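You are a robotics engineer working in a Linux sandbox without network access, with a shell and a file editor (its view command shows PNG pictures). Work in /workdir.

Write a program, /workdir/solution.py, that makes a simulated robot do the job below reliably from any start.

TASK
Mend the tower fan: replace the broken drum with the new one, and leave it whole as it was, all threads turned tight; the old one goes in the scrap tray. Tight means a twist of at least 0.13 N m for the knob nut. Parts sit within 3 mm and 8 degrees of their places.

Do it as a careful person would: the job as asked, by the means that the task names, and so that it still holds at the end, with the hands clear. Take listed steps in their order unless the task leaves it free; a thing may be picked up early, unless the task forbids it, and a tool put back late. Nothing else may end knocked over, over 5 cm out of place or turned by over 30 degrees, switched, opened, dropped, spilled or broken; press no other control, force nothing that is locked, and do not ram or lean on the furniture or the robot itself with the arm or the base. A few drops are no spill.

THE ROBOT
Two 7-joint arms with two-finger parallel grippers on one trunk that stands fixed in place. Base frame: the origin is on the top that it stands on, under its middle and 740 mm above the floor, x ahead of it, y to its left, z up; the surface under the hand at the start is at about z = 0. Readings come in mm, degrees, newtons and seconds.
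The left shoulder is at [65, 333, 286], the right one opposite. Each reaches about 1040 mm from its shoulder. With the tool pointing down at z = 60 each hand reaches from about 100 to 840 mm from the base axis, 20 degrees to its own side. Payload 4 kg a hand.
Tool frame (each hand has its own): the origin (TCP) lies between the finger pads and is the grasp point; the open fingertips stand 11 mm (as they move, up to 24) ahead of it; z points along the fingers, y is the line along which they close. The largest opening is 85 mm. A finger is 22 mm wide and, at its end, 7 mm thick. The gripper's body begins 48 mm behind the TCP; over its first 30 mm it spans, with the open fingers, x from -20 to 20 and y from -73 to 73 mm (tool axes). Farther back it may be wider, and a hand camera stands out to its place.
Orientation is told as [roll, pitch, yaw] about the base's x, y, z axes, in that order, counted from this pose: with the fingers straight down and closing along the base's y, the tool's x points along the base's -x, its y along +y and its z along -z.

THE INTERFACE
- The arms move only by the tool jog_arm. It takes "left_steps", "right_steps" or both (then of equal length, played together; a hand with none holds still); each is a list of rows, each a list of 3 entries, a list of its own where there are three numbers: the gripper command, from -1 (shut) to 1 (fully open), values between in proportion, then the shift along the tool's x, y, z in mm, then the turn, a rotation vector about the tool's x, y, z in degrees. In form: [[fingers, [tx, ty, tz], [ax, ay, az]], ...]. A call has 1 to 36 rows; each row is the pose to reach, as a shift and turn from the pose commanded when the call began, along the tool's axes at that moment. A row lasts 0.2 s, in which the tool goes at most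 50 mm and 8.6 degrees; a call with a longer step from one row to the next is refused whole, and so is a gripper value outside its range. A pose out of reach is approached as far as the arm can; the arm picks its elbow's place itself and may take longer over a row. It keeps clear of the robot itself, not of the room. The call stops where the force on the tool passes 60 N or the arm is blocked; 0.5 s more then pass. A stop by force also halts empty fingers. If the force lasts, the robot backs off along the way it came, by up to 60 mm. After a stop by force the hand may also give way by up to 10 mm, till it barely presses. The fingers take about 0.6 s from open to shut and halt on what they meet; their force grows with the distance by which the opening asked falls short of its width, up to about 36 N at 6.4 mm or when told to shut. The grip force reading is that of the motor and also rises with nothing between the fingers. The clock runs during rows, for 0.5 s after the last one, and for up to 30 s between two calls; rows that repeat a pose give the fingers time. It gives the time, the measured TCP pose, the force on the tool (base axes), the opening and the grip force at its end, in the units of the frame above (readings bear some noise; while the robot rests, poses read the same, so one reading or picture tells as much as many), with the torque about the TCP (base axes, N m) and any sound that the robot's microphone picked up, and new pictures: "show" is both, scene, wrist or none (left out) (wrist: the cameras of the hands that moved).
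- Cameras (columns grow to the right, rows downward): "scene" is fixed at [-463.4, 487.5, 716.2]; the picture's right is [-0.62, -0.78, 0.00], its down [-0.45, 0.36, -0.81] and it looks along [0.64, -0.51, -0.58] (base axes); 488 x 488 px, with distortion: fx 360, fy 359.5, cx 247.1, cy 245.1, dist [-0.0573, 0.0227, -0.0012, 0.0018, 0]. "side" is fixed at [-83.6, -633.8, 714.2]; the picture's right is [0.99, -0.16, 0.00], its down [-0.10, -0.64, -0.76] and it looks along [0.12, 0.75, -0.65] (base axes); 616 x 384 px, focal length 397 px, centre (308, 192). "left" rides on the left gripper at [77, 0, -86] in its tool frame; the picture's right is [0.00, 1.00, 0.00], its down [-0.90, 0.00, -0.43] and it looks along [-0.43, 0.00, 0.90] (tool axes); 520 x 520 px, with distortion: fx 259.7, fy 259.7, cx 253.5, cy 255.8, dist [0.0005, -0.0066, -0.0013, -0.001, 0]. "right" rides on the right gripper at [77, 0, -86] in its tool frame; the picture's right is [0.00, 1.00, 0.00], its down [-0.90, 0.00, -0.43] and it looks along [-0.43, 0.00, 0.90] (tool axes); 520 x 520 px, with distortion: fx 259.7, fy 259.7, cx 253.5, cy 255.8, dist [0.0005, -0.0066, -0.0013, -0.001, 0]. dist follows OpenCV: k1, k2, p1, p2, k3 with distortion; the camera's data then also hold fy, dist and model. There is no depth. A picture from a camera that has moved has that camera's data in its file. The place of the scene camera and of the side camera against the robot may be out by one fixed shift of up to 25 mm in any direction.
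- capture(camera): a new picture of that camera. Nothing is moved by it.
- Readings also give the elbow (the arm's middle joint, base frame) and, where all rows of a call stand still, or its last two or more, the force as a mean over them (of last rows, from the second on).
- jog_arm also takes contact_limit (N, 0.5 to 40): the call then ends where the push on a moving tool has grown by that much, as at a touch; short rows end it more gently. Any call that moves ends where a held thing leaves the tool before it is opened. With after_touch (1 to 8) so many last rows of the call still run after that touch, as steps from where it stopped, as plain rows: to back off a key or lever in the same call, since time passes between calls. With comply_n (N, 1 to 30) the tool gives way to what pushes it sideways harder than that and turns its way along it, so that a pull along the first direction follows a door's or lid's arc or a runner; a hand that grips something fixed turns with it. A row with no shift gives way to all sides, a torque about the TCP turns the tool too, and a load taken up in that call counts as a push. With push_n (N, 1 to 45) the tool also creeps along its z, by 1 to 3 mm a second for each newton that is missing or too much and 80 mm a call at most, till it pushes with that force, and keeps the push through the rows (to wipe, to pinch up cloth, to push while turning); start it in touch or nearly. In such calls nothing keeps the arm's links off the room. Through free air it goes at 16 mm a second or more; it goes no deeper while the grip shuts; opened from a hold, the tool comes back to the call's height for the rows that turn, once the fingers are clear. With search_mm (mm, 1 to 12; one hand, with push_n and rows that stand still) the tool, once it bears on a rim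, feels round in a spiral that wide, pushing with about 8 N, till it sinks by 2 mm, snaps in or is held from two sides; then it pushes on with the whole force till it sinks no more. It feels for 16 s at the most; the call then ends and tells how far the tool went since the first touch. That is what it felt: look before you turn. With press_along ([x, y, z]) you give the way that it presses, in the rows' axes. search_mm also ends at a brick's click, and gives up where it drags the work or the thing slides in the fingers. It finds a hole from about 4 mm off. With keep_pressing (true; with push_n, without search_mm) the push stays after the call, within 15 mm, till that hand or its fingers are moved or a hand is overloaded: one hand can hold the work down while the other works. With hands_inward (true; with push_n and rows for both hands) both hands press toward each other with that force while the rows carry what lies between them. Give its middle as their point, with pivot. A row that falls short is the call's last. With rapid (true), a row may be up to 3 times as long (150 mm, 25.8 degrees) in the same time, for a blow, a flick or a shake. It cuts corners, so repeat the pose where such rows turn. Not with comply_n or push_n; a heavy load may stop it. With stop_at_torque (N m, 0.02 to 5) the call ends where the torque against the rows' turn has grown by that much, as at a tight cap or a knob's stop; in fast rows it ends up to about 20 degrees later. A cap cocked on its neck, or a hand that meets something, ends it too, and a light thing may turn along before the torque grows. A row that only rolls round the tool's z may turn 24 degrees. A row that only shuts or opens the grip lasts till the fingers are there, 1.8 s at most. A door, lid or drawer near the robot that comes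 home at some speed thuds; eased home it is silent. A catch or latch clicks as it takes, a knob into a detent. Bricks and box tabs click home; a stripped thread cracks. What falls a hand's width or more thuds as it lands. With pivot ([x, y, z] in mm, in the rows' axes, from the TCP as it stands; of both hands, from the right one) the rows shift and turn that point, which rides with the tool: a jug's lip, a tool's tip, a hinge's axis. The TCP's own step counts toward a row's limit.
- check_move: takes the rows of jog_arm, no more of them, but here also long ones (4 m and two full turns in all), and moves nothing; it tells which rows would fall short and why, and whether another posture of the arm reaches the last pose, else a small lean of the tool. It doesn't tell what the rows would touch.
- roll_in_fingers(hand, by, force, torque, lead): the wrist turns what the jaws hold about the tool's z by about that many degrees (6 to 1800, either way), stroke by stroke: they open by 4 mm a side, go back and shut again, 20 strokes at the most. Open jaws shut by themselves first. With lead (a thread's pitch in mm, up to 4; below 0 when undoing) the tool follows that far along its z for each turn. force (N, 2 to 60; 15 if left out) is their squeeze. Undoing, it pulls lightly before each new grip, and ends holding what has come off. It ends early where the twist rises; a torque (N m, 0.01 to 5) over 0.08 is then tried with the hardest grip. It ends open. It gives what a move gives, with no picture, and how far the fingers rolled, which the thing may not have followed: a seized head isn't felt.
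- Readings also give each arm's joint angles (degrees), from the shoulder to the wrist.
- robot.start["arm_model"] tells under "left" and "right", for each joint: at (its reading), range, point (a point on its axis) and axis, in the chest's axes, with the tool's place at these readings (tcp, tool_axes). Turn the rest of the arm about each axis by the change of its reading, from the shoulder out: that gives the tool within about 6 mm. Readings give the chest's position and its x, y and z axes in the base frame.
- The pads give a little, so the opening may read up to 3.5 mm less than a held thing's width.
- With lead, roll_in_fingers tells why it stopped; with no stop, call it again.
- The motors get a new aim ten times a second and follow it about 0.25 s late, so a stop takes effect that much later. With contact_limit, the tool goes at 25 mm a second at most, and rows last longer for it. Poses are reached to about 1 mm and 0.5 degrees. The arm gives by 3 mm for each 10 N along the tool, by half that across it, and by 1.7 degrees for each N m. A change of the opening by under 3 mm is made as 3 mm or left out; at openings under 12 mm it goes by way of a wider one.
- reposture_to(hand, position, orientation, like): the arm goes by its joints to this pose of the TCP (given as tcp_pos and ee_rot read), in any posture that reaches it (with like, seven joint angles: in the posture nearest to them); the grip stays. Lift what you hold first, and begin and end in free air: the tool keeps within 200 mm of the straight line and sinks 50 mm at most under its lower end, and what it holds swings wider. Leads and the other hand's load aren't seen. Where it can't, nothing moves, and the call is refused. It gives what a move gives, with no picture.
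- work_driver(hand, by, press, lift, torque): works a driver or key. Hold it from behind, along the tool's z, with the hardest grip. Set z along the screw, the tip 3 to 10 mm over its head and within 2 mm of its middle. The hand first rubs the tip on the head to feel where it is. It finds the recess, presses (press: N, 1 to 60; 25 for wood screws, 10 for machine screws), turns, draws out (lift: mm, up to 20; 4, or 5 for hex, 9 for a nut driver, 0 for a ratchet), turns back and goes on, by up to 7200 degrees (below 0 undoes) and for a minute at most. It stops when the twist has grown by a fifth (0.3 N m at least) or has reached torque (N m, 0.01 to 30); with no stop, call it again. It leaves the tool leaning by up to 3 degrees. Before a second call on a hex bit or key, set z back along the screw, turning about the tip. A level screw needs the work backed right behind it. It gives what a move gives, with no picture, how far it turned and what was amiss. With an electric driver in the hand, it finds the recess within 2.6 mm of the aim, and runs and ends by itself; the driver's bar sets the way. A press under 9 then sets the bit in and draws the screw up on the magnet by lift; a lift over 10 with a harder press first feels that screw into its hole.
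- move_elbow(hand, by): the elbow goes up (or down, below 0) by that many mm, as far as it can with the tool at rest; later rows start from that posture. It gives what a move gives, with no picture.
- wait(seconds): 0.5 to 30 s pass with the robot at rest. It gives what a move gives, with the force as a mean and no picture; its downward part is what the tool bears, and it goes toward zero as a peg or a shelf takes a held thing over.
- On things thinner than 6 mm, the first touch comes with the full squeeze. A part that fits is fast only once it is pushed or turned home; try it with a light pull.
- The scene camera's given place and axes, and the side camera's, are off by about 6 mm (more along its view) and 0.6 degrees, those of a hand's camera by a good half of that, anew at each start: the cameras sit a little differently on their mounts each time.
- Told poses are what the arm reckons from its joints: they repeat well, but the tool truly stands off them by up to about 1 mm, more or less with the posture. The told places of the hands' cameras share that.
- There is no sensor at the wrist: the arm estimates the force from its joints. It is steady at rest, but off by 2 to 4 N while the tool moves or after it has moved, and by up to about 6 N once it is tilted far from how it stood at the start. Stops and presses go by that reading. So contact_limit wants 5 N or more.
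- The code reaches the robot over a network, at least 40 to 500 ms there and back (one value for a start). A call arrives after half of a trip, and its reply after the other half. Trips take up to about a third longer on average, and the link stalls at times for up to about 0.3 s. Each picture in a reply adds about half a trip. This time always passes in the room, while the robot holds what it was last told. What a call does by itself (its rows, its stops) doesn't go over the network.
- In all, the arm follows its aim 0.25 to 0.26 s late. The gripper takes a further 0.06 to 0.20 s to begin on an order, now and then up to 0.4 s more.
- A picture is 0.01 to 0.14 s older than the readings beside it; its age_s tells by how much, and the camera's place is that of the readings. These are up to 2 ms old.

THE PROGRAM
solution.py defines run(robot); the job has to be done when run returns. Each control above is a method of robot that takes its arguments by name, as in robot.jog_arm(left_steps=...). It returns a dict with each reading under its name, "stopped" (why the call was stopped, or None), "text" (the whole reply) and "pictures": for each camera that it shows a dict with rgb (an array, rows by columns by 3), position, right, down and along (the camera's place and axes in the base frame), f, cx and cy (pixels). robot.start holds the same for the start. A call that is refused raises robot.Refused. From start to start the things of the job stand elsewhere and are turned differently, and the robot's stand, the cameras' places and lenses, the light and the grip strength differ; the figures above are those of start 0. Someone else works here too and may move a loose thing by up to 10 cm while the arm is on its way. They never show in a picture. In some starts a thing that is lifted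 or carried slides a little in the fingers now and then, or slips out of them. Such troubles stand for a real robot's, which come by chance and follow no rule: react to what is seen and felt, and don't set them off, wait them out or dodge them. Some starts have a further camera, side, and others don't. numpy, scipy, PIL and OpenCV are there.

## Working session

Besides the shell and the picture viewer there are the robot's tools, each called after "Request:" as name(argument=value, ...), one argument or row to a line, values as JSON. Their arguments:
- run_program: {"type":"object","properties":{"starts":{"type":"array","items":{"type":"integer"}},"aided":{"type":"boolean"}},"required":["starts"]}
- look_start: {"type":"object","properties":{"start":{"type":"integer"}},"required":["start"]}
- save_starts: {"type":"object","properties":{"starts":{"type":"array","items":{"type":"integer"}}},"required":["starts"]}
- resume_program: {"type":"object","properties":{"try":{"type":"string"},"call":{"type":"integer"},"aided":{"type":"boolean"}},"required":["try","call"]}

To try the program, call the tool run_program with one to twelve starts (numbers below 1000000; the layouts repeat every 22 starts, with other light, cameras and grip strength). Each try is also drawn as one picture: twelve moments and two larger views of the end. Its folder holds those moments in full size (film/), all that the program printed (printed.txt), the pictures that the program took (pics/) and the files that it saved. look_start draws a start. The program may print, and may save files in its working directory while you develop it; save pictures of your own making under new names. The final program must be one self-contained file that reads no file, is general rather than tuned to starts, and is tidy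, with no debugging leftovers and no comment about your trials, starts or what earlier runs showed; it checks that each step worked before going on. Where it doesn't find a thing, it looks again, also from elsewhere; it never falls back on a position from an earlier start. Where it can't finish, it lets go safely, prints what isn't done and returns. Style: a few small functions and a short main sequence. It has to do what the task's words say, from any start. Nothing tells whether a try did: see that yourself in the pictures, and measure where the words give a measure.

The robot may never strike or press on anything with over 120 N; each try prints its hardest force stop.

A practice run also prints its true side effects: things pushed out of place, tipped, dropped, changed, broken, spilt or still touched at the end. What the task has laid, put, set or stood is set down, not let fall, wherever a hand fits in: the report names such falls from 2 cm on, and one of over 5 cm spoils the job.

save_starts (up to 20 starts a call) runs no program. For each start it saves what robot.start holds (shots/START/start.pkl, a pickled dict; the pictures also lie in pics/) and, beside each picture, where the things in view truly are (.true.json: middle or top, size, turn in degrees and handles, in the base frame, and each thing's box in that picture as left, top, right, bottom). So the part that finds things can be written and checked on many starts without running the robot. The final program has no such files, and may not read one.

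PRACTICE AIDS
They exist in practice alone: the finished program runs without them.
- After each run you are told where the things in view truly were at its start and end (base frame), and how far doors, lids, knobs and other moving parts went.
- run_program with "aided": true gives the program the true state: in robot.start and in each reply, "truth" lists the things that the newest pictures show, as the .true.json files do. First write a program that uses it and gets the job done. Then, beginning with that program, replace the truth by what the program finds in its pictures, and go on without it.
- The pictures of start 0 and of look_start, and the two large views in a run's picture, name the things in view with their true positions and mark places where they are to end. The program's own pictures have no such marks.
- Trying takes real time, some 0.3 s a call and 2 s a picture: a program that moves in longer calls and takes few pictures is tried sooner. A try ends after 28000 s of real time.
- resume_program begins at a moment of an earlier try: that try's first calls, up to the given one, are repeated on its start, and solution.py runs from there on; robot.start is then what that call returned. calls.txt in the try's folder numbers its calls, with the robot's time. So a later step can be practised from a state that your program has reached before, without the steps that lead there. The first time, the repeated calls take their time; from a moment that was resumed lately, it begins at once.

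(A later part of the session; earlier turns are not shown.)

```bash
cd /workdir; cat dev/src/c_job.py
```

```text
# ---------------------------------------------------------------- the job

BACK = frame((0, 0, -HOVER))


class Job:
    def __init__(self, robot):
        self.fan = Thing("fan", "white", [(2, 0), (8, 6), (8, 16), (6, 20), (2, 22)], box=(40, 40))
        self.tray = Thing("scrap tray", "red", [(9, 25), (8, 28)], box=(66, 51))
        self.old = Thing("broken drum", "brown", [(20.8, 0), (20.8, 90)], bore=3.4, seat=31, grip=85)
        self.new = Thing("new drum", "blue", [(20.8, 0), (20.8, 90)], bore=3.4, seat=31, grip=85)
        self.sleeve = Thing("sleeve", "white", [(29, 0), (29, 106)],
                            bore=25, seat=22, grip=98, body="grey and teal")
        self.plate = Thing("top plate", "teal", [(24.8, 0), (28.9, 4), (28.9, 12), (27, 14)],
                           bore=3.4, seat=124, grip=25)
        self.knob = Thing("knob nut", "dark", [(15.6, 0), (15.6, 15.5), (14.2, 17)], seat=KNOB_SEAT, grip=27.5)
        self.stack = [self.old, self.sleeve, self.plate, self.knob]     # what is on the fan, from below
        self.room = Room(robot, [self.tray, self.new, self.fan, *self.stack])
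        self.undone = 0         # by how much the knob nut is turned back from tight
        self.worker = None      # the arm that works at the fan
        self.stroke = None      # the headings between which it can roll there
        self.station = None     # where the fan stood when those two were chosen

    # ---- finding things

    def place_stack(self):
        """Note where the parts on the fan are."""
        self.knob.seat = KNOB_SEAT + np.clip(self.undone, 0, THREAD) / 360
        for part in [] if self.fan.lost else self.stack:
            part.pose, part.lost = self.fan.pose @ frame((0, 0, part.seat)), False

    def likeness(self, thing, view, poses, play=0.25):
        """How much the view looks as if the thing stood at each pose; the fan counts with its top."""
        tops = [part for part in self.stack if part.seat > 100 and thing is self.fan]
        scores = [view.match(p, poses @ frame((0, 0, p.seat)), play) for p in tops]
        return np.mean(scores + [view.match(thing, poses, play)], 0)

    def scan(self, thing, view, near, stance):
        """The pose round about a point at which the view looks most like the thing."""
        span = 1 if thing.round and stance[2, 2] > 0.5 else 180
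        for reach, step, turn, play in ((140, 7, 30, 0.25), (28, 4, 6, thing.play)):
            poses = frame(lattice((*near[:2], 0), reach, step)[:, None], np.arange(0, span, turn)).reshape(-1, 4, 4)
            best = poses[self.likeness(thing, view, poses @ stance, play).argmax()]
            near = best[:3, 3]
        return best @ stance

    def weigh(self, thing, view, guess, trust=0.0):
        """Fit the thing from a guess; gives how well the view bears that out, and the pose."""
        pose, share = view.locate(thing, guess, (8, 8, 0), 0 if thing.round and guess[2, 2] > 0.5 else 6)
        score = share * (self.likeness(thing, view, pose[None], thing.play)[0] + trust)
        return score * (share + trust > 0.42), pose

    def sight(self, thing, view, near):
        """Seek a thing in a view, where it was and then round about; note its pose if it is there."""
        fits = [] if thing.lost else [self.weigh(thing, view, thing.pose, TRUST)]
        if not fits or fits[0][0] < SEEN + TRUST:
            fits += [self.weigh(thing, view, self.scan(thing, view, near, stance)) for stance in thing.stances]
        score, pose = max(fits, key=lambda fitted: fitted[0])
        thing.lost = score < SEEN
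        if not thing.lost:
            thing.put(pose)
            self.place_stack()
        return not thing.lost

    def expect(self, thing, view, within=18):
        """See that a thing is still where it was; a part on the fan, by way of the fan."""
        thing = self.fan if thing in self.stack else thing
        before = carried(thing.pose, thing.points)
        seen = self.sight(thing, view, thing.pose[:3, 3])
        if not seen or norm(carried(thing.pose, thing.points) - before, axis=1).max() > within:
            raise Trouble(f"the {thing.name} isn't where it was")

    def look_over(self, point, height=320):
        """Take a picture of a point from high up, with the hand that does it best."""
        poses = np.concatenate([tool(point, HEADINGS, pitch) @ frame((x, 0, -height - back))
                                for pitch, x, back in ((0, 0, 0), (0, 90, 0), (0, -90, 0), (25, -60, 30))])
        arms = self.room.arms
        costs = np.array([self.room.cost(arm, poses, arm.width) + arm.effort(poses) + 5 * bool(arm.held)
                          for arm in arms])
        which, best = np.unravel_index(costs.argmin(), costs.shape)
        if costs.min() < BLOCKED:
            self.room.go(arms[which], poses[best])
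        return self.room.look(arms[which].name)

    def fell_on_fan(self, part):
        """Whether a part that was lost over the fan sits on it again."""
        view = self.look_over(self.fan.pose[:3, 3])
        self.expect(self.fan, view)
        seat = self.fan.pose @ frame((0, 0, part.seat))
        pose, share = view.locate(part, seat, (2, 2, 2))
        if share > 0.35 and norm(pose[:3, 3] - seat[:3, 3]) < 8:
            self.stack.append(part)
            self.place_stack()
        return part in self.stack

    def find(self, thing, views):
        """Search the bench for a thing: likely places first, then those not yet looked at."""
        over_fan = thing.seat and thing.pose is not None and apart(thing.pose, self.fan.pose) < 30
        if over_fan and self.fell_on_fan(thing):
            return
        room, places = self.room, frame(lattice((100, 0, 0), 760, 12))
        posts = room.posts()[:6]
        free = (norm(places[:, None, :2, 3] - posts[:, :2], axis=2) - posts[:, 2]).min(1) > thing.radius / 2
        places = places[free & (room.bench.room[room.bench.index(places[:, :3, 3])] > 30)]
        likely = np.max([self.likeness(thing, view, places) for view in views], 0)
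        far = apart(places, frame((200, 0, 0))) / 3000 if thing.pose is None else apart(places, thing.pose) / 500
        unseen = np.ones(len(places))
        for _ in range(8):
            guess = places[(np.maximum(likely, 0.3) / (1 + 3 * far) * unseen).argmax()]
            view = self.look_over(guess[:3, 3], 210 if thing is self.knob else 320)
            if self.sight(thing, view, guess[:3, 3]):
                return
            unseen = np.minimum(unseen, apart(places, guess) / 250)
            likely = np.maximum(likely, self.likeness(thing, view, places))
        raise Trouble(f"the {thing.name} is not to be found")

    # ---- choosing hands, grasps and places

    def lift(self, part, place):
        """How far a part has to go straight up from a place to be clear."""
        return ROD_TOP + 20 - part.seat if self.host(place) is self.fan else 50

    def host(self, place):
        """The fan or the tray, if the place is on or in it."""
        for thing, reach in ((self.fan, (10, 10)), (self.tray, (66, 51))):
            if (abs((inv(thing.pose) @ place)[..., :2, 3]) < reach).all():
                return thing
        return None

    def site_cost(self, arm, part, places, grasps):
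        """The cost of taking or leaving a part at each place with each grasp; the fingers close level."""
        host, at = self.host(places), places[:, None] @ grasps
        skip = [part, host] + (self.stack if host is self.fan else [])
        level, cost = abs(at[..., 2, 1]) < 0.05, np.full(at.shape[:2], np.inf)
        stages = np.stack([at[level], at[level] @ BACK, raised(at[level], self.lift(part, places))])
        cost[level] = self.room.cost(arm, stages, min(2 * part.radius + 24, 85), skip).max(0)
        return cost

    def on_fan(self, part):
        return (self.fan.pose @ frame((0, 0, part.seat)))[None], np.zeros(1)

    def in_tray(self, part):
        points = np.array([(x, y, 4) for x in (-24, 0, 24) for y in (-12, 0, 12)])
        return self.tray.pose @ frame(points), norm(points[:, :2], axis=1) / 25

    def on_bench(self, part):
        """Bare spots, with a cost for being far from the fan or in the way of other things."""
        bench, points = self.room.bench, lattice((100, 0, 0), 760, 25)
        posts = self.room.posts([part])
        space = (norm(points[:, None, :2] - posts[:, :2], axis=2) - posts[:, 2]).min(1)
        space = np.minimum(space, depth_in(bench.bare)[bench.index(points)])
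        space -= part.height / 2 if part.lies() else part.radius
        points, space = points[space > 15], space[space > 15]
        cost = norm(points - self.fan.pose[:3, 3], axis=1) / 300 + 3 * shortfall(space, 45)
        if part.tall:
            for thing in (self.fan, self.tray, self.new):
                if thing is not part:
                    cost += 12 * shortfall(apart(frame(points), thing.pose), 170)
        best = np.argsort(cost)[:150]
        if not len(best):
            raise Trouble(f"there is no room for the {part.name}")
        return frame(points[best]), cost[best]

    def ways(self, part, at_fan):
        """The hands and grasps that come into question, with a cost for the slant."""
        pitches = (0, 25, 45, -25) if part.tall else (0, 12, -12, 25, -25)
        if part.lies():
            pitches = (45, -45, 60, -60, 75, 90, 105, -105, 120, -120, 135, -135)
        for arm in [self.worker] if at_fan else self.room.arms:
            for pitch in (0,) if at_fan else pitches:
                yield arm, part.grasps(pitch), abs(pitch) / (25 if part.tall else 8)

    def plan(self, part, goal):
        """The cost, hand and grasp of the best way to bring the part to the goal in one go."""
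        places, extra = goal(part)
        to_fan, options = goal == self.on_fan, []
        for arm, grasps, slant in self.ways(part, to_fan or part in self.stack):
            take = self.site_cost(arm, part, part.pose[None], grasps)[0] + arm.effort(part.pose @ grasps)
            if take.min() < BLOCKED:
                keyed = to_fan and part in (self.sleeve, self.plate)
                leave = self.site_cost(arm, part, places, grasps if keyed else grasps[::3]) + extra[:, None]
                total = take + slant + (leave[0] if keyed else leave.min())
                options.append((total.min(), arm, grasps[total.argmin()]))
        return min(options, key=lambda option: option[0], default=(np.inf, None, None))

    def relay(self, part, goal):
        """Spots on the bench from which some hand can bring the part on to the goal."""
        places, extra = goal(part)
        spots, cost = self.on_bench(part)
        if part.lies():
            spots = (spots[::3, None] @ frame(yaw=HEADINGS[::3]) @ part.stances[1]).reshape(-1, 4, 4)
            cost = np.repeat(cost[::3], len(HEADINGS[::3]))
        last = [((self.site_cost(arm, part, places[:50], grasps) + extra[:50, None]).min() + slant, arm, grasps)
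                for arm, grasps, slant in self.ways(part, goal == self.on_fan)]
        leave, arm, grasps = min(last, key=lambda option: option[0])
        cost = cost + leave + self.site_cost(arm, part, spots, grasps[::3]).min(1)
        return lambda _: (spots, cost)

    def next_stage(self, part, goal):
        """The cost, hand, grasp and goal of the part's next move. One that lies is stood up first."""
        stage = self.on_bench if part.lies() else goal
        direct = *self.plan(part, stage), stage
        if direct[0] > 6 and (part.lies() or stage != self.on_bench):
            stop = self.relay(part, stage)
            first = *self.plan(part, stop), stop
            if first[0] + 2 < direct[0]:
                return first
        return direct

    def choose_worker(self):
        """Choose the arm that stands best at the fan, and the longest stroke that it has there."""
        options, headings = [], np.arange(-155, 156, 5)
        for arm in self.room.arms:
            azimuth = bearing(self.fan.pose[:3, 3] - arm.shoulder)
            points = self.fan.pose[:3, 3] + np.outer((165, 175, 118, 270), (0, 0, 1))
            costs = self.room.cost(arm, tool(points[:, None], azimuth + headings), 56, [self.fan, *self.stack])
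            sweep = costs[:2].max(0)
            for a in range(len(headings)):
                for b in range(a + 12, len(headings), 6):
                    cost = sweep[a:b + 1].max() + costs[:, a:b + 1].max(0).min() + 200 / (b - a)
                    options.append((cost, arm, azimuth + headings[[a, b]]))
        cost, self.worker, self.stroke = min(options, key=lambda option: option[0])
        if cost >= BLOCKED:
            raise Trouble("no hand can work at the fan")
        self.station = self.fan.pose

    def calibrate(self):
        """Find where the worker's camera truly sits, by rolling it round over the fan."""
        arm, views = self.worker, []
        azimuth = bearing(self.fan.pose[:3, 3] - arm.shoulder)
        for heading, z in ((145, 280), (50, 220), (-50, 280), (-145, 220)):
            headings, heights = np.meshgrid(np.arange(-155, 156, 10), np.arange(205, 300, 15))
            poses = tool(self.fan.pose[:3, 3] + heights[..., None] * (0, 0, 1), azimuth + headings)
            cost = self.room.cost(arm, poses, arm.width) + arm.effort(poses)
            cost += abs(headings - heading) / 30 + abs(heights - z) / 100
            self.room.go(arm, poses.reshape(-1, 4, 4)[cost.argmin()])
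            views.append(self.room.look(arm.name))
            self.expect(self.fan, views[-1])
        things = [self.fan] + [part for part in self.stack[-2:] if part is not self.sleeve][:1]
        slack = (4, 4, 4, 0.4, 0.4, 0.4), (8, 8, 0, 0, 0, 6), (8, 8, 0, 0, 0, 0)
        arm.mount, poses, _ = fit(views, things, [t.pose for t in things], slack[:len(things) + 1])
        self.fan.pose = poses[0]
        self.place_stack()

    # ---- taking and leaving

    def approach(self, arm, part, grasp):
        """Bring the open fingers round the part, looking at it on the way; anew, if it isn't seen between them."""
        arm.opening = min(2 * part.radius + 24, 85)
        target = part.pose @ grasp
        self.room.go(arm, target @ BACK, [target])
        for again in (False, True):
            self.expect(part, self.room.look(arm.name))
            target[:3, 3] = (part.pose @ grasp)[:3, 3]
            if any(arm.line(target @ frame((0, 0, -back)), 5, contact_limit=8) for back in (45, 4)):
                arm.line(target @ BACK)
                arm.dead_ends.append(target)
                raise Trouble(f"the fingers meet something at the {part.name}")
            arm.settle(target, 0.7)
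            pose, share = self.room.look(arm.name).locate(part, part.pose, (3, 3, 4 * part.tall))
            if again or (share > 0.35 and apart(pose, part.pose) < 6):
                return
            arm.line(target @ BACK)

    def close_on(self, arm, part):
        arm.grip(0)
        if abs(arm.width + 1 - 2 * part.radius) > 4:
            self.let_go(arm, part)
            raise Trouble(f"the fingers missed the {part.name}")

    def let_go(self, arm, part):
        arm.held = None
        arm.grip(2 * part.radius + 24)
        arm.line(arm.pose @ BACK)

    def hold(self, arm, part):
        """Note the gripped part as held, and see how it sits between the fingers."""
        pose, share = self.room.look(arm.name).locate(part, part.pose, (3, 3, 4 * part.tall))
        pose = pose if share > 0.25 else part.pose
        arm.bias = pose[2, 3] - part.pose[2, 3]
        arm.held, arm.in_hand = part, inv(arm.pose) @ raised(pose, -arm.bias)
        if part in self.stack:
            self.stack.remove(part)

    def watch_slide(self, arm):
        """See how far the held part has slid down between the fingers; gives the view."""
        view = self.room.look(arm.name)
        before = raised(arm.pose @ arm.in_hand, arm.bias)
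        pose, share = view.locate(arm.held, before, (0, 0, 5))
        if share > 0.25 and pose[2, 3] < before[2, 3]:
            arm.in_hand = inv(arm.pose) @ raised(pose, -arm.bias)
        return view

    def hold_over(self, arm, goal):
        """Carry the held part to just over the best place of the goal; gives that place."""
        part = arm.held
        places, extra = goal(part)
        keyed = goal == self.on_fan and part in (self.sleeve, self.plate)
        turns = frame(yaw=np.zeros(1) if keyed else HEADINGS)
        grasps = turns @ inv(arm.in_hand)
        cost = self.site_cost(arm, part, places, grasps) + extra[:, None] + arm.effort(places[:, None] @ grasps)
        i, j = np.unravel_index(cost.argmin(), cost.shape)
        if cost.min() >= BLOCKED:
            raise Trouble(f"the hand can't set the {part.name} down there")
        target, host = places[i] @ grasps[j], self.host(places[i])
        self.room.go(arm, raised(target, self.lift(part, places[i])), [target])
        view = self.watch_slide(arm)
        if host:
            self.expect(host, view)
            places, _ = goal(part)
        return places[i] @ turns[j]

    def lower(self, arm, place):
        """Lower the held part until it bears on something; gives its height over the place."""
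        arm.line(raised(arm.pose, -6 - arm.height_over(place)), 5, contact_limit=7)
        if abs(arm.height_over(place)) > HOME:
            self.watch_slide(arm)
        return arm.height_over(place)

    def set_down(self, arm, place):
        """Lower the held part until it stands."""
        target = place @ inv(arm.in_hand)
        arm.line(raised(target, 35))
        if self.lower(arm, place) > 3 and self.lower(arm, place) > 6:
            arm.line(raised(target, 60))
            self.room.bench.bare[self.room.bench.index(lattice(place[:3, 3], 60, 5))] = False
            raise Trouble(f"something is under the {arm.held.name}")

    def regrip(self, arm, part, turn):
        """Open the fingers round a part on the fan, roll them by the turn and grip it again."""
        arm.line(raised(arm.pose, 1))
        arm.grip(2 * part.radius + 14)
        arm.roll(turn)
        arm.settle(tool(part.pose[:3, 3] + (0, 0, part.grip), bearing(arm.pose[:3, 1]) + 90), 1.2)
        self.close_on(arm, part)

    def find_key(self, arm, place):
        """Turn the sleeve under a light push, a little one way and then all round the other, till it drops."""
        skip = [self.fan, self.sleeve, *self.stack]
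        arm.roll(min(self.room.free_roll(arm, skip)[1], 12), 2, push_n=6, stop_at_torque=0.25)
        for _ in range(14):
            if arm.height_over(place) < HOME:
                break
            ahead, behind = self.room.free_roll(arm, skip)
            if ahead <= -10:
                arm.roll(max(ahead, -50), 2, push_n=6, stop_at_torque=0.25)
            else:
                self.sleeve.pose, arm.held = raised(place, arm.height_over(place)), None
                self.regrip(arm, self.sleeve, behind)
                self.hold(arm, self.sleeve)

    def fit_on(self, arm, place):
        """Lower the held part over the rod on to its seat; the knob, on to the start of its thread."""
        part, target = arm.held, place @ inv(arm.in_hand)
        tip = ROD_TOP - part.seat
        arm.line(raised(target, tip + 6))
        arm.settle(raised(target, tip + 2.5))
        height = self.lower(arm, place)
        for _ in range(3):
            if height < HOME:
                break
            if part is self.sleeve and height < 8:
                self.find_key(arm, place)
            else:
                arm.jog([arm.row()] * 2, push_n=8, search_mm=3)
            height = self.lower(arm, place)
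        if not -4 < height < HOME:
            arm.line(raised(arm.pose, tip + 20 - height), 15)
            raise Trouble(f"the {part.name} doesn't go home")

    def leave(self, arm, goal):
        """Bring the held part to the goal and see that it is there."""
        part = arm.held
        place = self.hold_over(arm, goal)
        if goal == self.on_fan:
            self.fit_on(arm, place)
            self.stack.append(part)
        else:
            self.set_down(arm, place)
        part.pose, arm.held = place, None
        if part is not self.knob or goal != self.on_fan:
            self.let_go(arm, part)
            self.expect(part, self.room.look(arm.name))

    def bring(self, part, goal):
        """Bring a part to the goal, by way of a spot on the bench where one grasp can't do it."""
        for _ in range(4):
            cost, arm, grasp, stage = self.next_stage(part, goal)
            if cost >= BLOCKED:
                self.expect(part, self.look_over(part.pose[:3, 3]))
                break
            self.approach(arm, part, grasp)
            self.close_on(arm, part)
            self.hold(arm, part)
            arm.line(raised(arm.pose, self.lift(part, part.pose)), 15)
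            self.leave(arm, stage)
            if stage == goal:
                return
        raise Trouble(f"no hand can bring the {part.name} to its place")

    # ---- the knob nut

    def heading(self):
        """The worker's heading, counted as its stroke is."""
        return self.stroke.mean() + wrap(bearing(self.worker.pose[:3, 1]) + 90 - self.stroke.mean())

    def take_knob(self, heading):
        grasp = tool((0, 0, self.knob.grip), heading - bearing(self.knob.pose[:3, 0]))
        self.approach(self.worker, self.knob, grasp)
        self.close_on(self.worker, self.knob)

    def turn_knob(self, angle, push=0, **options):
        """Turn the gripped knob by up to the angle; where it may be stiff, slowly and pushing the fan down."""
        arm, before = self.worker, self.heading()
        if push and arm.force[2] < push / 2:
            arm.jog([arm.row()] * 3, push_n=push)
        if push:
            stopped = arm.roll(min(angle, 160), 6, push_n=push, **options)
        else:
            stopped = arm.roll(max(angle, 40 - self.undone), push_n=9, **options)
        self.undone += self.heading() - before
        self.place_stack()
        return stopped

    def comes_off(self):
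        """Lift the gripped knob; if the fan comes along, let it down again."""
        arm = self.worker
        self.expect(self.fan, self.room.look(arm.name), 50)
        self.hold(arm, self.knob)
        arm.line(raised(arm.pose, self.lift(self.knob, self.knob.pose)), 5)
        view, rise = self.watch_slide(arm), arm.height_over(self.knob.pose)
        stays, follows = (view.locate(self.plate, raised(self.plate.pose, z), (1.5, 1.5, 1))[1] for z in (0, rise))
        if stays > follows + 0.05:
            self.undone = THREAD
            return True
        arm.line(raised(arm.pose, -rise), 3)
        arm.held = None
        self.stack.append(self.knob)
        return False

    def unscrew(self):
        """Undo the knob nut and lay it aside, unless it is off already."""
        if self.knob not in self.stack:
            return
        arm, (low, high) = self.worker, self.stroke
        self.take_knob(low)
        while self.undone < 2 * THREAD:
            self.turn_knob(high - low, FIRM * (self.undone < SNUG))
            if self.undone > THREAD + 200 and self.comes_off():
                return self.leave(arm, self.on_bench)
            self.regrip(arm, self.knob, low - self.heading())
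        self.undone = 0
        raise Trouble("the knob nut doesn't come off")

    def run_down(self):
        """Give the knob a stroke toward its seat; tells whether it may be there."""
        low, high = self.stroke
        if not low + 30 < self.heading() < high + 10:
            self.regrip(self.worker, self.knob, high - self.heading())
        turn = max(low - self.heading(), -10 - self.undone)
        return self.turn_knob(turn, GENTLE * (self.undone < SNUG), stop_at_torque=0.3) or self.undone <= 0

    def holds(self):
        """Whether the knob stands up to a twist in a fresh grip. Weak fingers slip round it and sink."""
        arm, twists = self.worker, []
        self.regrip(arm, self.knob, self.stroke[1] - self.heading())
        height = arm.pose[2, 3]
        for _ in range(7):
            self.turn_knob(-4, GENTLE)
            twists.append(arm.twist)
            slipping = arm.pose[2, 3] < height - 2
            if sum(twists[-3:]) / 3 > (TIGHT / 3 if slipping else TIGHT):
                return True
        return False

    def screw_on(self):
        """Set the knob nut on its thread, run it down until it holds, and give it a last hard twist."""
        arm = self.worker
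        if self.knob in self.stack:
            self.take_knob(self.stroke[1])
        else:
            self.bring(self.knob, self.on_fan)
        while self.undone > -THREAD / 2:
            if self.undone > 0 and not self.run_down():
                continue
            if self.holds() and (self.undone < 0 or self.holds()):      # twice, if it is sooner than due
                if self.undone > THREAD / 4:
                    self.let_go(arm, self.knob)
                    self.unscrew()
                    break
                self.turn_knob(-20, FIRM)
                arm.line(raised(arm.pose, 1))
                self.let_go(arm, self.knob)
                return self.expect(self.fan, self.room.look(arm.name), 50)
        raise Trouble("the knob nut doesn't tighten")

    # ---- the steps as a whole

    def scrap(self):
        """See that the broken drum is in the tray, and bring it there if it isn't."""
        if self.old not in self.stack:
            view = self.look_over(self.old.pose[:3, 3])
            self.expect(self.old, view)
            if self.host(self.old.pose) is self.tray:
                return self.expect(self.tray, view)
        self.bring(self.old, self.in_tray)

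    def take_stock(self, views=None):
        """Find what is lost, set down what is held, and get a hand ready for the fan."""
        room = self.room
        for thing in room.things:
            if thing.lost and thing not in self.stack:
                views = views or [room.look(name) for name in room.cameras]
                self.find(thing, views)
        for arm in room.arms:
            if arm.held:
                self.leave(arm, self.on_bench)
        if self.station is None or apart(self.station, self.fan.pose) > 15:
            self.choose_worker()
        if self.worker.mount is None:
            self.calibrate()

    def begin(self):
        for arm in self.room.arms:
            self.room.get_ready(arm)
        self.take_stock(self.room.first_views)

    def back_off(self):
        """Open fingers that carry nothing, and raise hands that are low."""
        for arm in self.room.arms:
            if not arm.held and not arm.opening:
                arm.grip(arm.width + 24)
            if arm.pose[2, 3] < 195:
                arm.line(raised(arm.pose, min(200 - arm.pose[2, 3], 100)), 20)

    def persist(self, step, *arguments):
        """Do a step; after trouble, put things straight and do it again."""
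        for attempt in range(ATTEMPTS):
            try:
                if attempt:
                    self.back_off()
                    self.take_stock()
                return step(*arguments)
            except (Trouble, self.room.robot.Refused) as trouble:
                print("Trouble:", trouble)
        raise Trouble("it keeps going wrong")

    def withdraw(self):
        """Leave both hands empty and clear of the work."""
        self.back_off()
        for arm in self.room.arms:
            if arm.held:
                self.lower(arm, frame())
                self.let_go(arm, arm.held)
            if arm.pose[2, 3] < 300:
                self.room.stand_by(arm)


def run(robot):
    job = Job(robot)
    steps = [("find the fan, the new drum and the tray", job.begin),
             ("take off the knob nut", job.unscrew),
             ("take off the top plate", job.bring, job.plate, job.on_bench),
             ("take off the sleeve", job.bring, job.sleeve, job.on_bench),
             ("scrap the broken drum", job.scrap),
             ("put on the new drum", job.bring, job.new, job.on_fan),
             ("put back the sleeve", job.bring, job.sleeve, job.on_fan),
             ("put back the top plate", job.bring, job.plate, job.on_fan),
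             ("screw the knob nut tight", job.screw_on),
             ("check the scrap tray", job.scrap)]
    try:
        while steps:
            job.persist(*steps[0][1:])
            steps.pop(0)
    except Trouble:
        print("Not done:", ", ".join(step[0] for step in steps))
    try:
        job.withdraw()
    except (Trouble, robot.Refused) as trouble:
        print("The hands may not be clear:", trouble)
```

```bash
cd /workdir; cat dev/src/b_move.py
```

```text
# ---------------------------------------------------------------- the bench

def disc(cells):
    return cv2.getStructuringElement(cv2.MORPH_ELLIPSE, (cells, cells))


def depth_in(mask):
    """How far each 10 mm cell lies inside the mask (below 0: outside)."""
    inner, outer = (cv2.distanceTransform(np.uint8(m), cv2.DIST_L2, 5) for m in (mask, ~mask))
    return 10 * np.clip(inner - outer, -100, 100)


class Bench:
    """What the pictures have shown of the bench top and of the room, in 10 mm cells."""

    def __init__(self, indoors):
        line = np.arange(-1200, 1201, 10)
        self.cells = np.stack(np.meshgrid(line, line, [0]), -1)[:, :, 0]
        self.bare = np.zeros(self.cells.shape[:2], bool)
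        self.indoors = np.zeros_like(self.bare)
        self.indoors[self.index(np.array(indoors))] = True

    def index(self, points):
        cell = np.clip(np.round(points[..., :2] / 10).astype(int) + 120, 0, 240)
        return cell[..., 1], cell[..., 0]

    def add(self, view, exact):
        """Note the green in a view. Only a hand's camera is exact enough to call a cell bare."""
        green = np.uint8(view.shows("green", view.project(self.cells)) > 0.8)
        _, patches, stats, _ = cv2.connectedComponentsWithStats(cv2.morphologyEx(green, cv2.MORPH_OPEN, disc(3)))
        green = (patches > 0) & (stats[patches, cv2.CC_STAT_AREA] > 150)
        self.bare |= green & exact
        self.indoors |= cv2.erode(np.uint8(green), disc(3 if exact else 7)) > 0
        hull = cv2.convexHull(cv2.findNonZero(np.uint8(self.indoors)))
        self.room = depth_in(cv2.fillConvexPoly(np.zeros(green.shape, np.uint8), hull, 1) > 0)

    def open_ground(self, posts):
        """Distance from what is neither bare bench nor one of the known posts."""
        unknown = np.uint8(~self.bare)
        for x, y, radius, _ in posts:
            cv2.circle(unknown, (round(x / 10) + 120, round(y / 10) + 120), round(radius / 10) + 2, 0, -1)
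        return depth_in(cv2.morphologyEx(unknown, cv2.MORPH_OPEN, disc(7)) == 0)


# ---------------------------------------------------------------- the arms

class Arm:
    """One arm with its gripper and camera."""

    def __init__(self, robot, name):
        self.robot, self.name = robot, name
        base = robot.start["arm_model"][name]["point"][0]
        self.shoulder = np.add(robot.start["chest position"], (base[0], base[1], 0))
        self.mount = None               # correction of the camera's told place
        self.opening = 85               # what the fingers are told
        self.held = self.in_hand = None
        self.bias = 0                   # by how much the held part looks higher than it is
        self.dead_ends = []             # poses that it failed to get to
        self.idle = deque(maxlen=20)    # what the twist has lately read with open fingers
        self.read(robot.start)
        self.aim = self.pose            # the pose last commanded, from which rows count

    def read(self, reply):
        def own(key):
            return np.array(reply[f"{self.name}_{key}"])

        turn = Rotation.from_euler("xyz", own("ee_rot"), degrees=True).as_rotvec(degrees=True)
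        self.pose = nudge(np.r_[own("tcp_pos"), turn]) @ tool((0, 0, 0), 180)
        self.elbow, self.joints, self.width = own("elbow"), own("joint angles"), own("width")
        self.force, twist = own("force"), own("wrist_torque")[2]
        if self.opening:
            self.idle.append(twist)
        self.twist = twist - np.mean(self.idle)
        return reply["stopped"]

    def rows(self, poses):
        steps = inv(self.aim) @ poses
        turns = Rotation.from_matrix(steps[:, :3, :3]).as_rotvec(degrees=True)
        for before, turn in zip(turns, turns[1:]):
            if norm(turn - before) > 180:
                turn *= 1 - 360 / norm(turn)
        return [self.row(step[:3, 3], turn) for step, turn in zip(steps, turns)]

    def row(self, shift=(0, 0, 0), turn=(0, 0, 0)):
        return [self.opening / 42.5 - 1, [float(v) for v in shift], [float(v) for v in turn]]

    def jog(self, rows, **options):
        """Run the rows; gives why they were stopped, if they were."""
        stopped = self.read(self.robot.jog_arm(**{f"{self.name}_steps": rows}, show="none", **options))
        self.aim = self.aim @ nudge(np.r_[rows[-1][1], rows[-1][2]])
        _, shift, turn = self.rows(self.pose[None])[0]
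        if stopped or "push_n" in options:
            self.aim = self.pose @ frame((0, 0, 0 if stopped else GIVE * options["push_n"]))
        else:       # a small miss is the servos' play, a large one an error of the reckoning
            miss = max(norm(shift) / 2.5, norm(turn) / 1.5)
            self.aim = self.aim @ nudge(np.r_[shift, turn] * np.clip(miss, 0.25, 1))
        if self.held and self.width < 2 * self.held.radius - 8:
            part, self.held = self.held, None
            part.pose, part.lost = self.pose @ self.in_hand, True
            raise Trouble(f"the {part.name} has slipped out of the fingers")
        return stopped

    def reaches(self, poses):
        reply = self.robot.check_move(**{f"{self.name}_steps": self.rows(poses)})
        return "fall short" not in reply["text"]

    def line(self, target, stride=30, **options):
        """Go straight to the target."""
        _, shift, turn = self.rows(target[None])[0]
        count = int(max(norm(shift) / stride, norm(turn) / 8)) + 1
        shares = np.linspace(0, 1, min(count, 36) + 1)[1:, None]
        return self.jog([self.row(*both) for both in zip(shares * shift, shares * turn)], **options)

    def settle(self, target, within=0.5):
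        """Go to a target close by, and take out what the servos leave."""
        for _ in range(3):
            self.line(target)
            if norm(self.pose[:3, 3] - target[:3, 3]) < within:
                break

    def grip(self, opening):
        self.opening = min(opening, 85)
        return self.jog([self.row()])

    def roll(self, angle, stride=13, **options):
        """Turn the upright tool counterclockwise, seen from above."""
        shares = np.linspace(0, 1, int(abs(angle) / stride) + 2)[1:]
        return self.jog([self.row(turn=(0, 0, -angle * share)) for share in shares], **options)

    def height_over(self, place):
        """How high the held part is over a place."""
        return (self.pose @ self.in_hand)[2, 3] - place[2, 3]

    def raise_elbow(self):
        self.read(self.robot.move_elbow(hand=self.name, by=250))
        self.aim = self.pose

    def mind_elbow(self, play):
        """Raise the elbow if it has strayed from where it is reckoned to be."""
        elbow, lean, _ = self.posture(self.pose)
        if norm(elbow - self.elbow) > play and lean * np.sign(self.joints[1]) > 6:
            self.raise_elbow()

    def polar(self, poses):
        """Azimuth and distance from the shoulder, height, heading against the azimuth, pitch."""
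        out = poses[..., :2, 3] - self.shoulder[:2]
        heading = wrap(bearing(poses[..., :3, 1]) + 90 - bearing(out))
        pitch = np.degrees(np.arctan2(poses[..., 2, 0], -poses[..., 2, 2]))
        return np.stack([bearing(out), norm(out, axis=-1), poses[..., 2, 3], heading, pitch], -1)

    def now(self):
        """The tool's polar values, with the heading on the side to which the wrist is rolled."""
        values, rolled = self.polar(self.pose), self.joints[6] * (-1 if self.name == "left" else 1)
        values[3] = rolled + wrap(values[3] - rolled)
        return values

    def effort(self, poses):
        """A small cost for the way to each pose; a large one for a wrist flip, or close to a dead end."""
        start, ends = self.now(), self.polar(poses)
        flips = self.posture(self.from_polar(np.linspace(start + 0 * ends, ends, 12)))[2].min(0) < 0
        change = abs(ends - start)
        cost = change @ (1 / 100, 1 / 500, 0, 1 / 300, 0) + 5 * (flips & (change[..., 4] > 55))
        for pose in self.dead_ends:
            cost += 20 * shortfall(norm((poses - pose)[..., :3, :] * (100, 100, 100, 1), axis=(-2, -1)), 120)
        return cost

    def from_polar(self, values):
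        azimuth, distance, z, heading, pitch = np.moveaxis(values, -1, 0)
        a = np.radians(azimuth)
        pos = np.stack([self.shoulder[0] + distance * np.cos(a), self.shoulder[1] + distance * np.sin(a), z], -1)
        return tool(pos, azimuth + heading, pitch)

    def posture(self, poses):
        """With the elbow up: its place, the upper arm's lean, and the play left in the joints."""
        wrist = poses[..., :3, 3] - WRIST * poses[..., :3, 2]
        span = wrist - self.shoulder
        reach, level = norm(span, axis=-1), norm(span[..., :2], axis=-1)
        spread = (UPPER_ARM ** 2 + reach ** 2 - FOREARM ** 2) / (2 * UPPER_ARM * reach)
        lean = np.arctan2(level, span[..., 2]) - np.arccos(np.clip(spread, -1, 1))
        out = np.sin(lean) / level
        upper = np.stack([span[..., 0] * out, span[..., 1] * out, np.cos(lean)], -1)
        elbow = self.shoulder + UPPER_ARM * upper
        forearm = ((wrist - elbow)[..., None, :] @ poses[..., :3, :3])[..., 0, :] / FOREARM
        bend = np.degrees(np.arccos(np.clip(forearm[..., 2], -1, 1)))
        inward = bearing(span) * -np.sign(self.shoulder[1])
        twist = wrap(bearing(poses[..., :2, 3] - self.shoulder[:2]) - bearing(span))
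        play = [115 - inward, 60 - abs(twist),                          # the shoulder
                (reach - 252) / 2, (726 - reach) / 2,                   # the elbow
                113 - bend, bend - 15, 168 - abs(bearing(forearm))]     # the wrist
        return elbow, np.degrees(lean), np.min(play, 0)

    def spheres(self, poses, opening, elbow):
        """Centres and radii of spheres that cover the arm and what it holds."""
        finger = (opening / 2 + 4, 8, 13), (opening / 2 + 6, -14, 15), (opening / 4 + 32, -42, 22), (54, -80, 20)
        hand = [(0, side * y, z, r) for y, z, r in finger for side in (-1, 1)]
        hand += [(84, 0, -95, 23), (-45, 0, -98, 27), (58, 25, -158, 22), (58, -25, -158, 22)]
        if self.held:
            radius, height = self.held.radius, self.held.height
            levels = np.linspace(0.7 * radius, height, 1 + int(height / 40))
            hand += [(*(self.in_hand @ (0, 0, z, 1))[:3], radius) for z in levels]
        hand = np.array(hand + [(0, 0, z, 44) for z in (-105, -155, -205, -255)] + [(0, 0, -WRIST, 55)])
        centres = carried(poses, hand[:, :3])
        wrist, elbow = centres[..., -1:, :], elbow[..., None, :]
        shares = np.array([[0.25], [0.5], [0.75]])
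        links = [wrist + shares * (elbow - wrist), elbow, elbow + shares[:2] * (self.shoulder - elbow)]
        return np.concatenate([centres] + links, -2), np.r_[hand[:, 3], 48, 48, 48, 60, 50, 50]


def shortfall(value, margin):
    return np.clip(1 - value / margin, 0, 3) ** 2


def barrier(value, margin):
    """A cost that grows as the value falls under the margin, and blocks once it is below 0."""
    return 4 * shortfall(value, margin) + (value < 0) * (BLOCKED - value)


def gaps(centres, radii, others, other_radii):
    """The least gap between each set of spheres and the other spheres."""
    squares = (centres ** 2).sum(-1)[..., None] + (others ** 2).sum(-1) - 2 * centres @ others.T
    return ((np.sqrt(abs(squares)) - other_radii).min(-1) - radii).min(-1)


class Room:
    """Both arms, what stands round them, and the moves that keep clear of it."""

    def __init__(self, robot, things):
        self.robot, self.things = robot, things
        self.arms = [Arm(robot, "left"), Arm(robot, "right")]
        self.chance = np.random.default_rng(0)
        pictures = robot.start["pictures"]
        self.cameras = list(pictures)
        known = [p["position"] for p in pictures.values()] + [arm.shoulder for arm in self.arms]
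        self.bench = Bench(known + [arm.pose[:3, 3] for arm in self.arms])
        self.first_views = [self.note(name, picture) for name, picture in pictures.items()]

    def note(self, camera, picture):
        mounts = {arm.name: arm.mount for arm in self.arms}
        view = View(picture, mounts.get(camera))
        self.bench.add(view, camera in mounts)
        return view

    def look(self, camera):
        return self.note(camera, self.robot.capture(camera=camera)["pictures"][camera])

    def other(self, arm):
        return self.arms[arm is self.arms[0]]

    def posts(self, skip=()):
        """Upright cylinders (x, y, radius, top) round the robot's stand and the things."""
        posts = [(0, 0, 52, 45), (42, 0, 36, 105), (-15, 0, 36, 105), (-78, 0, 38, 115)]
        posts += [(*arm.shoulder[:2], 48, 300) for arm in self.arms]
        for thing in self.things:
            if not thing.lost and thing not in skip:
                points = carried(thing.pose, thing.points)
                middle = points[:, :2].mean(0)
                posts.append((*middle, norm(points[:, :2] - middle, axis=1).max(), points[:, 2].max()))
                if thing.name == "fan":
                    posts.append((*middle, 5, ROD_TOP))
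        return np.array(posts)

    def room_to_spare(self, arm, centres, radii, skip, other_stays):
        """The least gap from each set of spheres to the posts and to the robot itself."""
        posts, other = self.posts(skip), self.other(arm)
        beside = np.hypot(centres[..., :1] - posts[:, 0], centres[..., 1:2] - posts[:, 1]) - posts[:, 2]
        above = centres[..., 2:] - posts[:, 3]
        to_post = np.hypot(np.maximum(beside, 0), np.maximum(above, 0)) + np.minimum(np.maximum(beside, above), 0)
        body = [(20 - h / 4, 0, h, 26) for h in range(120, 900, 40)] + [(*a.shoulder, 60) for a in self.arms]
        body = np.array(body + [(*other.shoulder[:2], h, 50) for h in (350, 410)])
        gap = np.minimum((to_post.min(-1) - radii).min(-1), gaps(centres, radii, body[:, :3], body[:, 3]))
        if other_stays:
            return np.minimum(gap, gaps(centres, radii, *other.spheres(other.pose, other.width, other.elbow)) - 10)
        over_shoulder = other.shoulder + np.outer((180, 260, 340), (0, 0, 1))
        return np.minimum(gap, np.maximum(gaps(centres, radii, over_shoulder, 75), 8))

    def cost(self, arm, poses, opening, skip=(), en_route=False):
        """How tight and awkward each tool pose is; en route, the other arm stays as it stands."""
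        elbow, lean, play = arm.posture(poses)
        centres, radii = arm.spheres(poses, opening, elbow)
        z, cells = centres[..., 2], self.bench.index(centres)
        floor = (z - radii)[..., 4:12].min(-1) + 15
        if en_route:
            lowest = carried(poses @ arm.in_hand, arm.held.points[::4])[..., 2] if arm.held else z[..., :2] - 16
            floor = np.minimum(floor, lowest.min(-1) - 12)
        gap = np.minimum(floor, self.room_to_spare(arm, centres, radii, [*skip, arm.held], en_route))

        ground = self.bench.open_ground(self.posts())[cells]
        sheer = np.maximum(ground, z - 275) - radii
        sloped = np.maximum(sheer, (z - 70 + 1.7 * ground) / 2 - radii).min(-1)
        wall = (self.bench.room[cells] - radii)[..., :-3]
        aloft = (poses[..., 2, 3] / 450) ** 2 + shortfall(ground[..., :2].min(-1), 60) / 4 if arm.held else 0
        return (barrier(gap - 3, 35) + barrier(play, 10) + shortfall(lean, 12) + 4 * shortfall(wall.min(-1), 30)
                + (3 if en_route else 1) * shortfall(sheer.min(-1), 45) + 3 * shortfall(sloped, 30)
                + BLOCKED * (sloped < -25) + aloft)

    def route(self, arm, target):
        """Poses, one a row, along the best of many paths by way of two points."""
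        start, end = arm.now(), arm.polar(target)

        def trace(vias, count):
            corners = np.concatenate([0 * vias[:, :1] + start, vias, 0 * vias[:, :1] + end], 1)
            shares = np.linspace(0, 1, count, endpoint=False)[:, None]
            values = corners[:, :3, None] + shares * np.diff(corners, axis=1)[:, :, None]
            values = np.concatenate([values.reshape(len(vias), -1, 5), corners[:, 3:]], 1)
            poses = arm.from_polar(values)
            shift = norm(np.diff(poses[..., :3, 3], axis=1), axis=-1)
            turn = np.hypot(np.diff(values[..., 0] + values[..., 3]), np.diff(values[..., 4]))
            return values, np.maximum(shift / 36, turn / 7.5)

        shares = np.sort(self.chance.uniform(-0.3, 1.3, (120, 2, 5)).clip(0, 1), 1)
        shares[0] = [[1 / 3], [2 / 3]]
        vias = start + shares * (end - start)
        vias[30:, :, 1:3] += self.chance.uniform((-40, 0), (120, 220), (90, 1, 2))
        for spread in np.linspace(2, 0, 10):
            values, rows = trace(vias, 9)
            costs = self.cost(arm, arm.from_polar(values), max(arm.width, arm.opening), en_route=True)
            best = vias[((2 * (costs[:, 1:] + costs[:, :-1]) + 1) * rows).sum(1).argmin()]
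            steps = self.chance.normal(0, (10, 35, 45, 25, 8), (40, 2, 5)) * (self.chance.random((40, 2, 5)) < 0.4)
            vias = np.array([best, *(best + spread * steps)])
        (values,), (rows,) = trace(vias[:1], 30)
        done = np.r_[0, np.cumsum(rows)]
        stops = np.linspace(0, done[-1], int(done[-1]) + 2)[1:]
        return arm.from_polar(np.stack([np.interp(stops, done, column) for column in values.T], 1))

    def follow(self, arm, poses, then):
        """Go along the poses, leg by leg; False if they, or the poses in then, can't be reached."""
        costs = self.cost(arm, np.array([arm.pose, *poses]), max(arm.width, arm.opening), en_route=True)
        if costs.max() >= max(BLOCKED, costs[0] + 5):
            return False
        longest = 22 if np.ptp(poses[:, 2, 2]) < 0.3 else 12        # rows tilt the tool from the leg's start
        legs = np.array_split(poses, 1 + (len(poses) - 1) // longest)
        for leg in legs:
            if not arm.reaches(np.array([*leg[::-3][::-1], *(then if leg is legs[-1] else ())])):
                return False
            stopped = arm.jog(arm.rows(leg))
            if stopped or norm(arm.pose[:3, 3] - leg[-1, :3, 3]) > 15:
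                arm.dead_ends += [poses[-1], *then]
                raise Trouble(f"the {arm.name} hand was held up: {stopped}")
        return True

    def travel(self, arm, target, then=()):
        """Go to the target through free air, if the poses in then can be reached from it."""
        for attempt in range(4):
            if self.follow(arm, self.route(arm, target), then):
                return arm.mind_elbow(70)
            if attempt == 1:
                arm.raise_elbow()
        arm.dead_ends += [target, *then]
        raise NoWay(f"the {arm.name} hand finds no way")

    def go(self, arm, target, then=()):
        """Travel, after the other arm has made way as far as it can."""
        other = self.other(arm)
        poses = np.array([*arm.from_polar(np.linspace(arm.now(), arm.polar(target), 6)), *then])
        centres, radii = arm.spheres(poses, 85, arm.posture(poses)[0])
        if gaps(centres, radii, *other.spheres(other.pose, other.width, other.elbow)).min() < 50:
            with suppress(NoWay):
                self.stand_by(other, [(swept, radii) for swept in centres])
            other.mind_elbow(30)
            if self.cost(arm, poses[5:], arm.width, en_route=True)[0] >= BLOCKED:
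                other.dead_ends.append(other.pose)      # next time it goes elsewhere
        self.travel(arm, target, then)

    def stand_by(self, arm, sweep=()):
        """Take the arm to the nearest easy pose up in the air, away from the other's sweep."""
        choices = np.stack(np.meshgrid(np.arange(-130, 131, 10), (380, 450, 540), (320, 390),
                                       (-135, -90, 0, 90, 135), 0), -1).reshape(-1, 5)
        poses = arm.from_polar(choices)
        ways = arm.from_polar(np.linspace(arm.now(), choices, 6)[1:])
        costs = self.cost(arm, ways, arm.width, en_route=True)
        cost = np.where(costs[-1] < BLOCKED, costs[-1], np.inf) + costs.max(0) / 8 + 1.5 * arm.effort(poses)
        if sweep:
            own = arm.spheres(poses, arm.width, arm.posture(poses)[0])
            spare = np.array([gaps(*own, *spheres) for spheres in sweep])
            cost += 12 * shortfall(spare.min(0), 130) + barrier(spare[5:].min(0) - 20, 30)
        if norm(poses[cost.argmin(), :3, 3] - arm.pose[:3, 3]) > 10:
            self.travel(arm, poses[cost.argmin()])

    def free_roll(self, arm, skip):
        """How far the upright tool can roll where it stands: clockwise (below 0), counterclockwise."""
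        turns = np.outer((-1, 1), np.arange(0, 331, 5))
        costs = self.cost(arm, arm.pose @ frame(yaw=-turns), 85, skip, en_route=True)
        return turns[:, 1] * np.cumprod(costs[:, 1:] < costs[:, :1] + 4, 1).sum(1)

    def get_ready(self, arm):
        """Roll the wrist off the end of its range; bring the elbow up, with the shoulder kept on its side."""
        heading = arm.now()[3]
        if abs(heading) > 155:
            arm.roll(150 * np.sign(heading) - heading)
        if norm(arm.posture(arm.pose)[0] - arm.elbow) > 50:
            poses = arm.from_polar(arm.now() + np.arange(-150, 151, 10)[:, None] * (0, 1, 0, 0, 0))
            sided = shortfall(arm.posture(poses)[1] * np.sign(arm.joints[1]), 9)
            wall = shortfall(self.bench.room[self.bench.index(poses[:, :3, 3])] - 80, 40) * (np.arange(31) > 15)
            arm.line(poses[(sided + 3 * wall + apart(poses, arm.pose) / 1000).argmin()])
            arm.raise_elbow()
```

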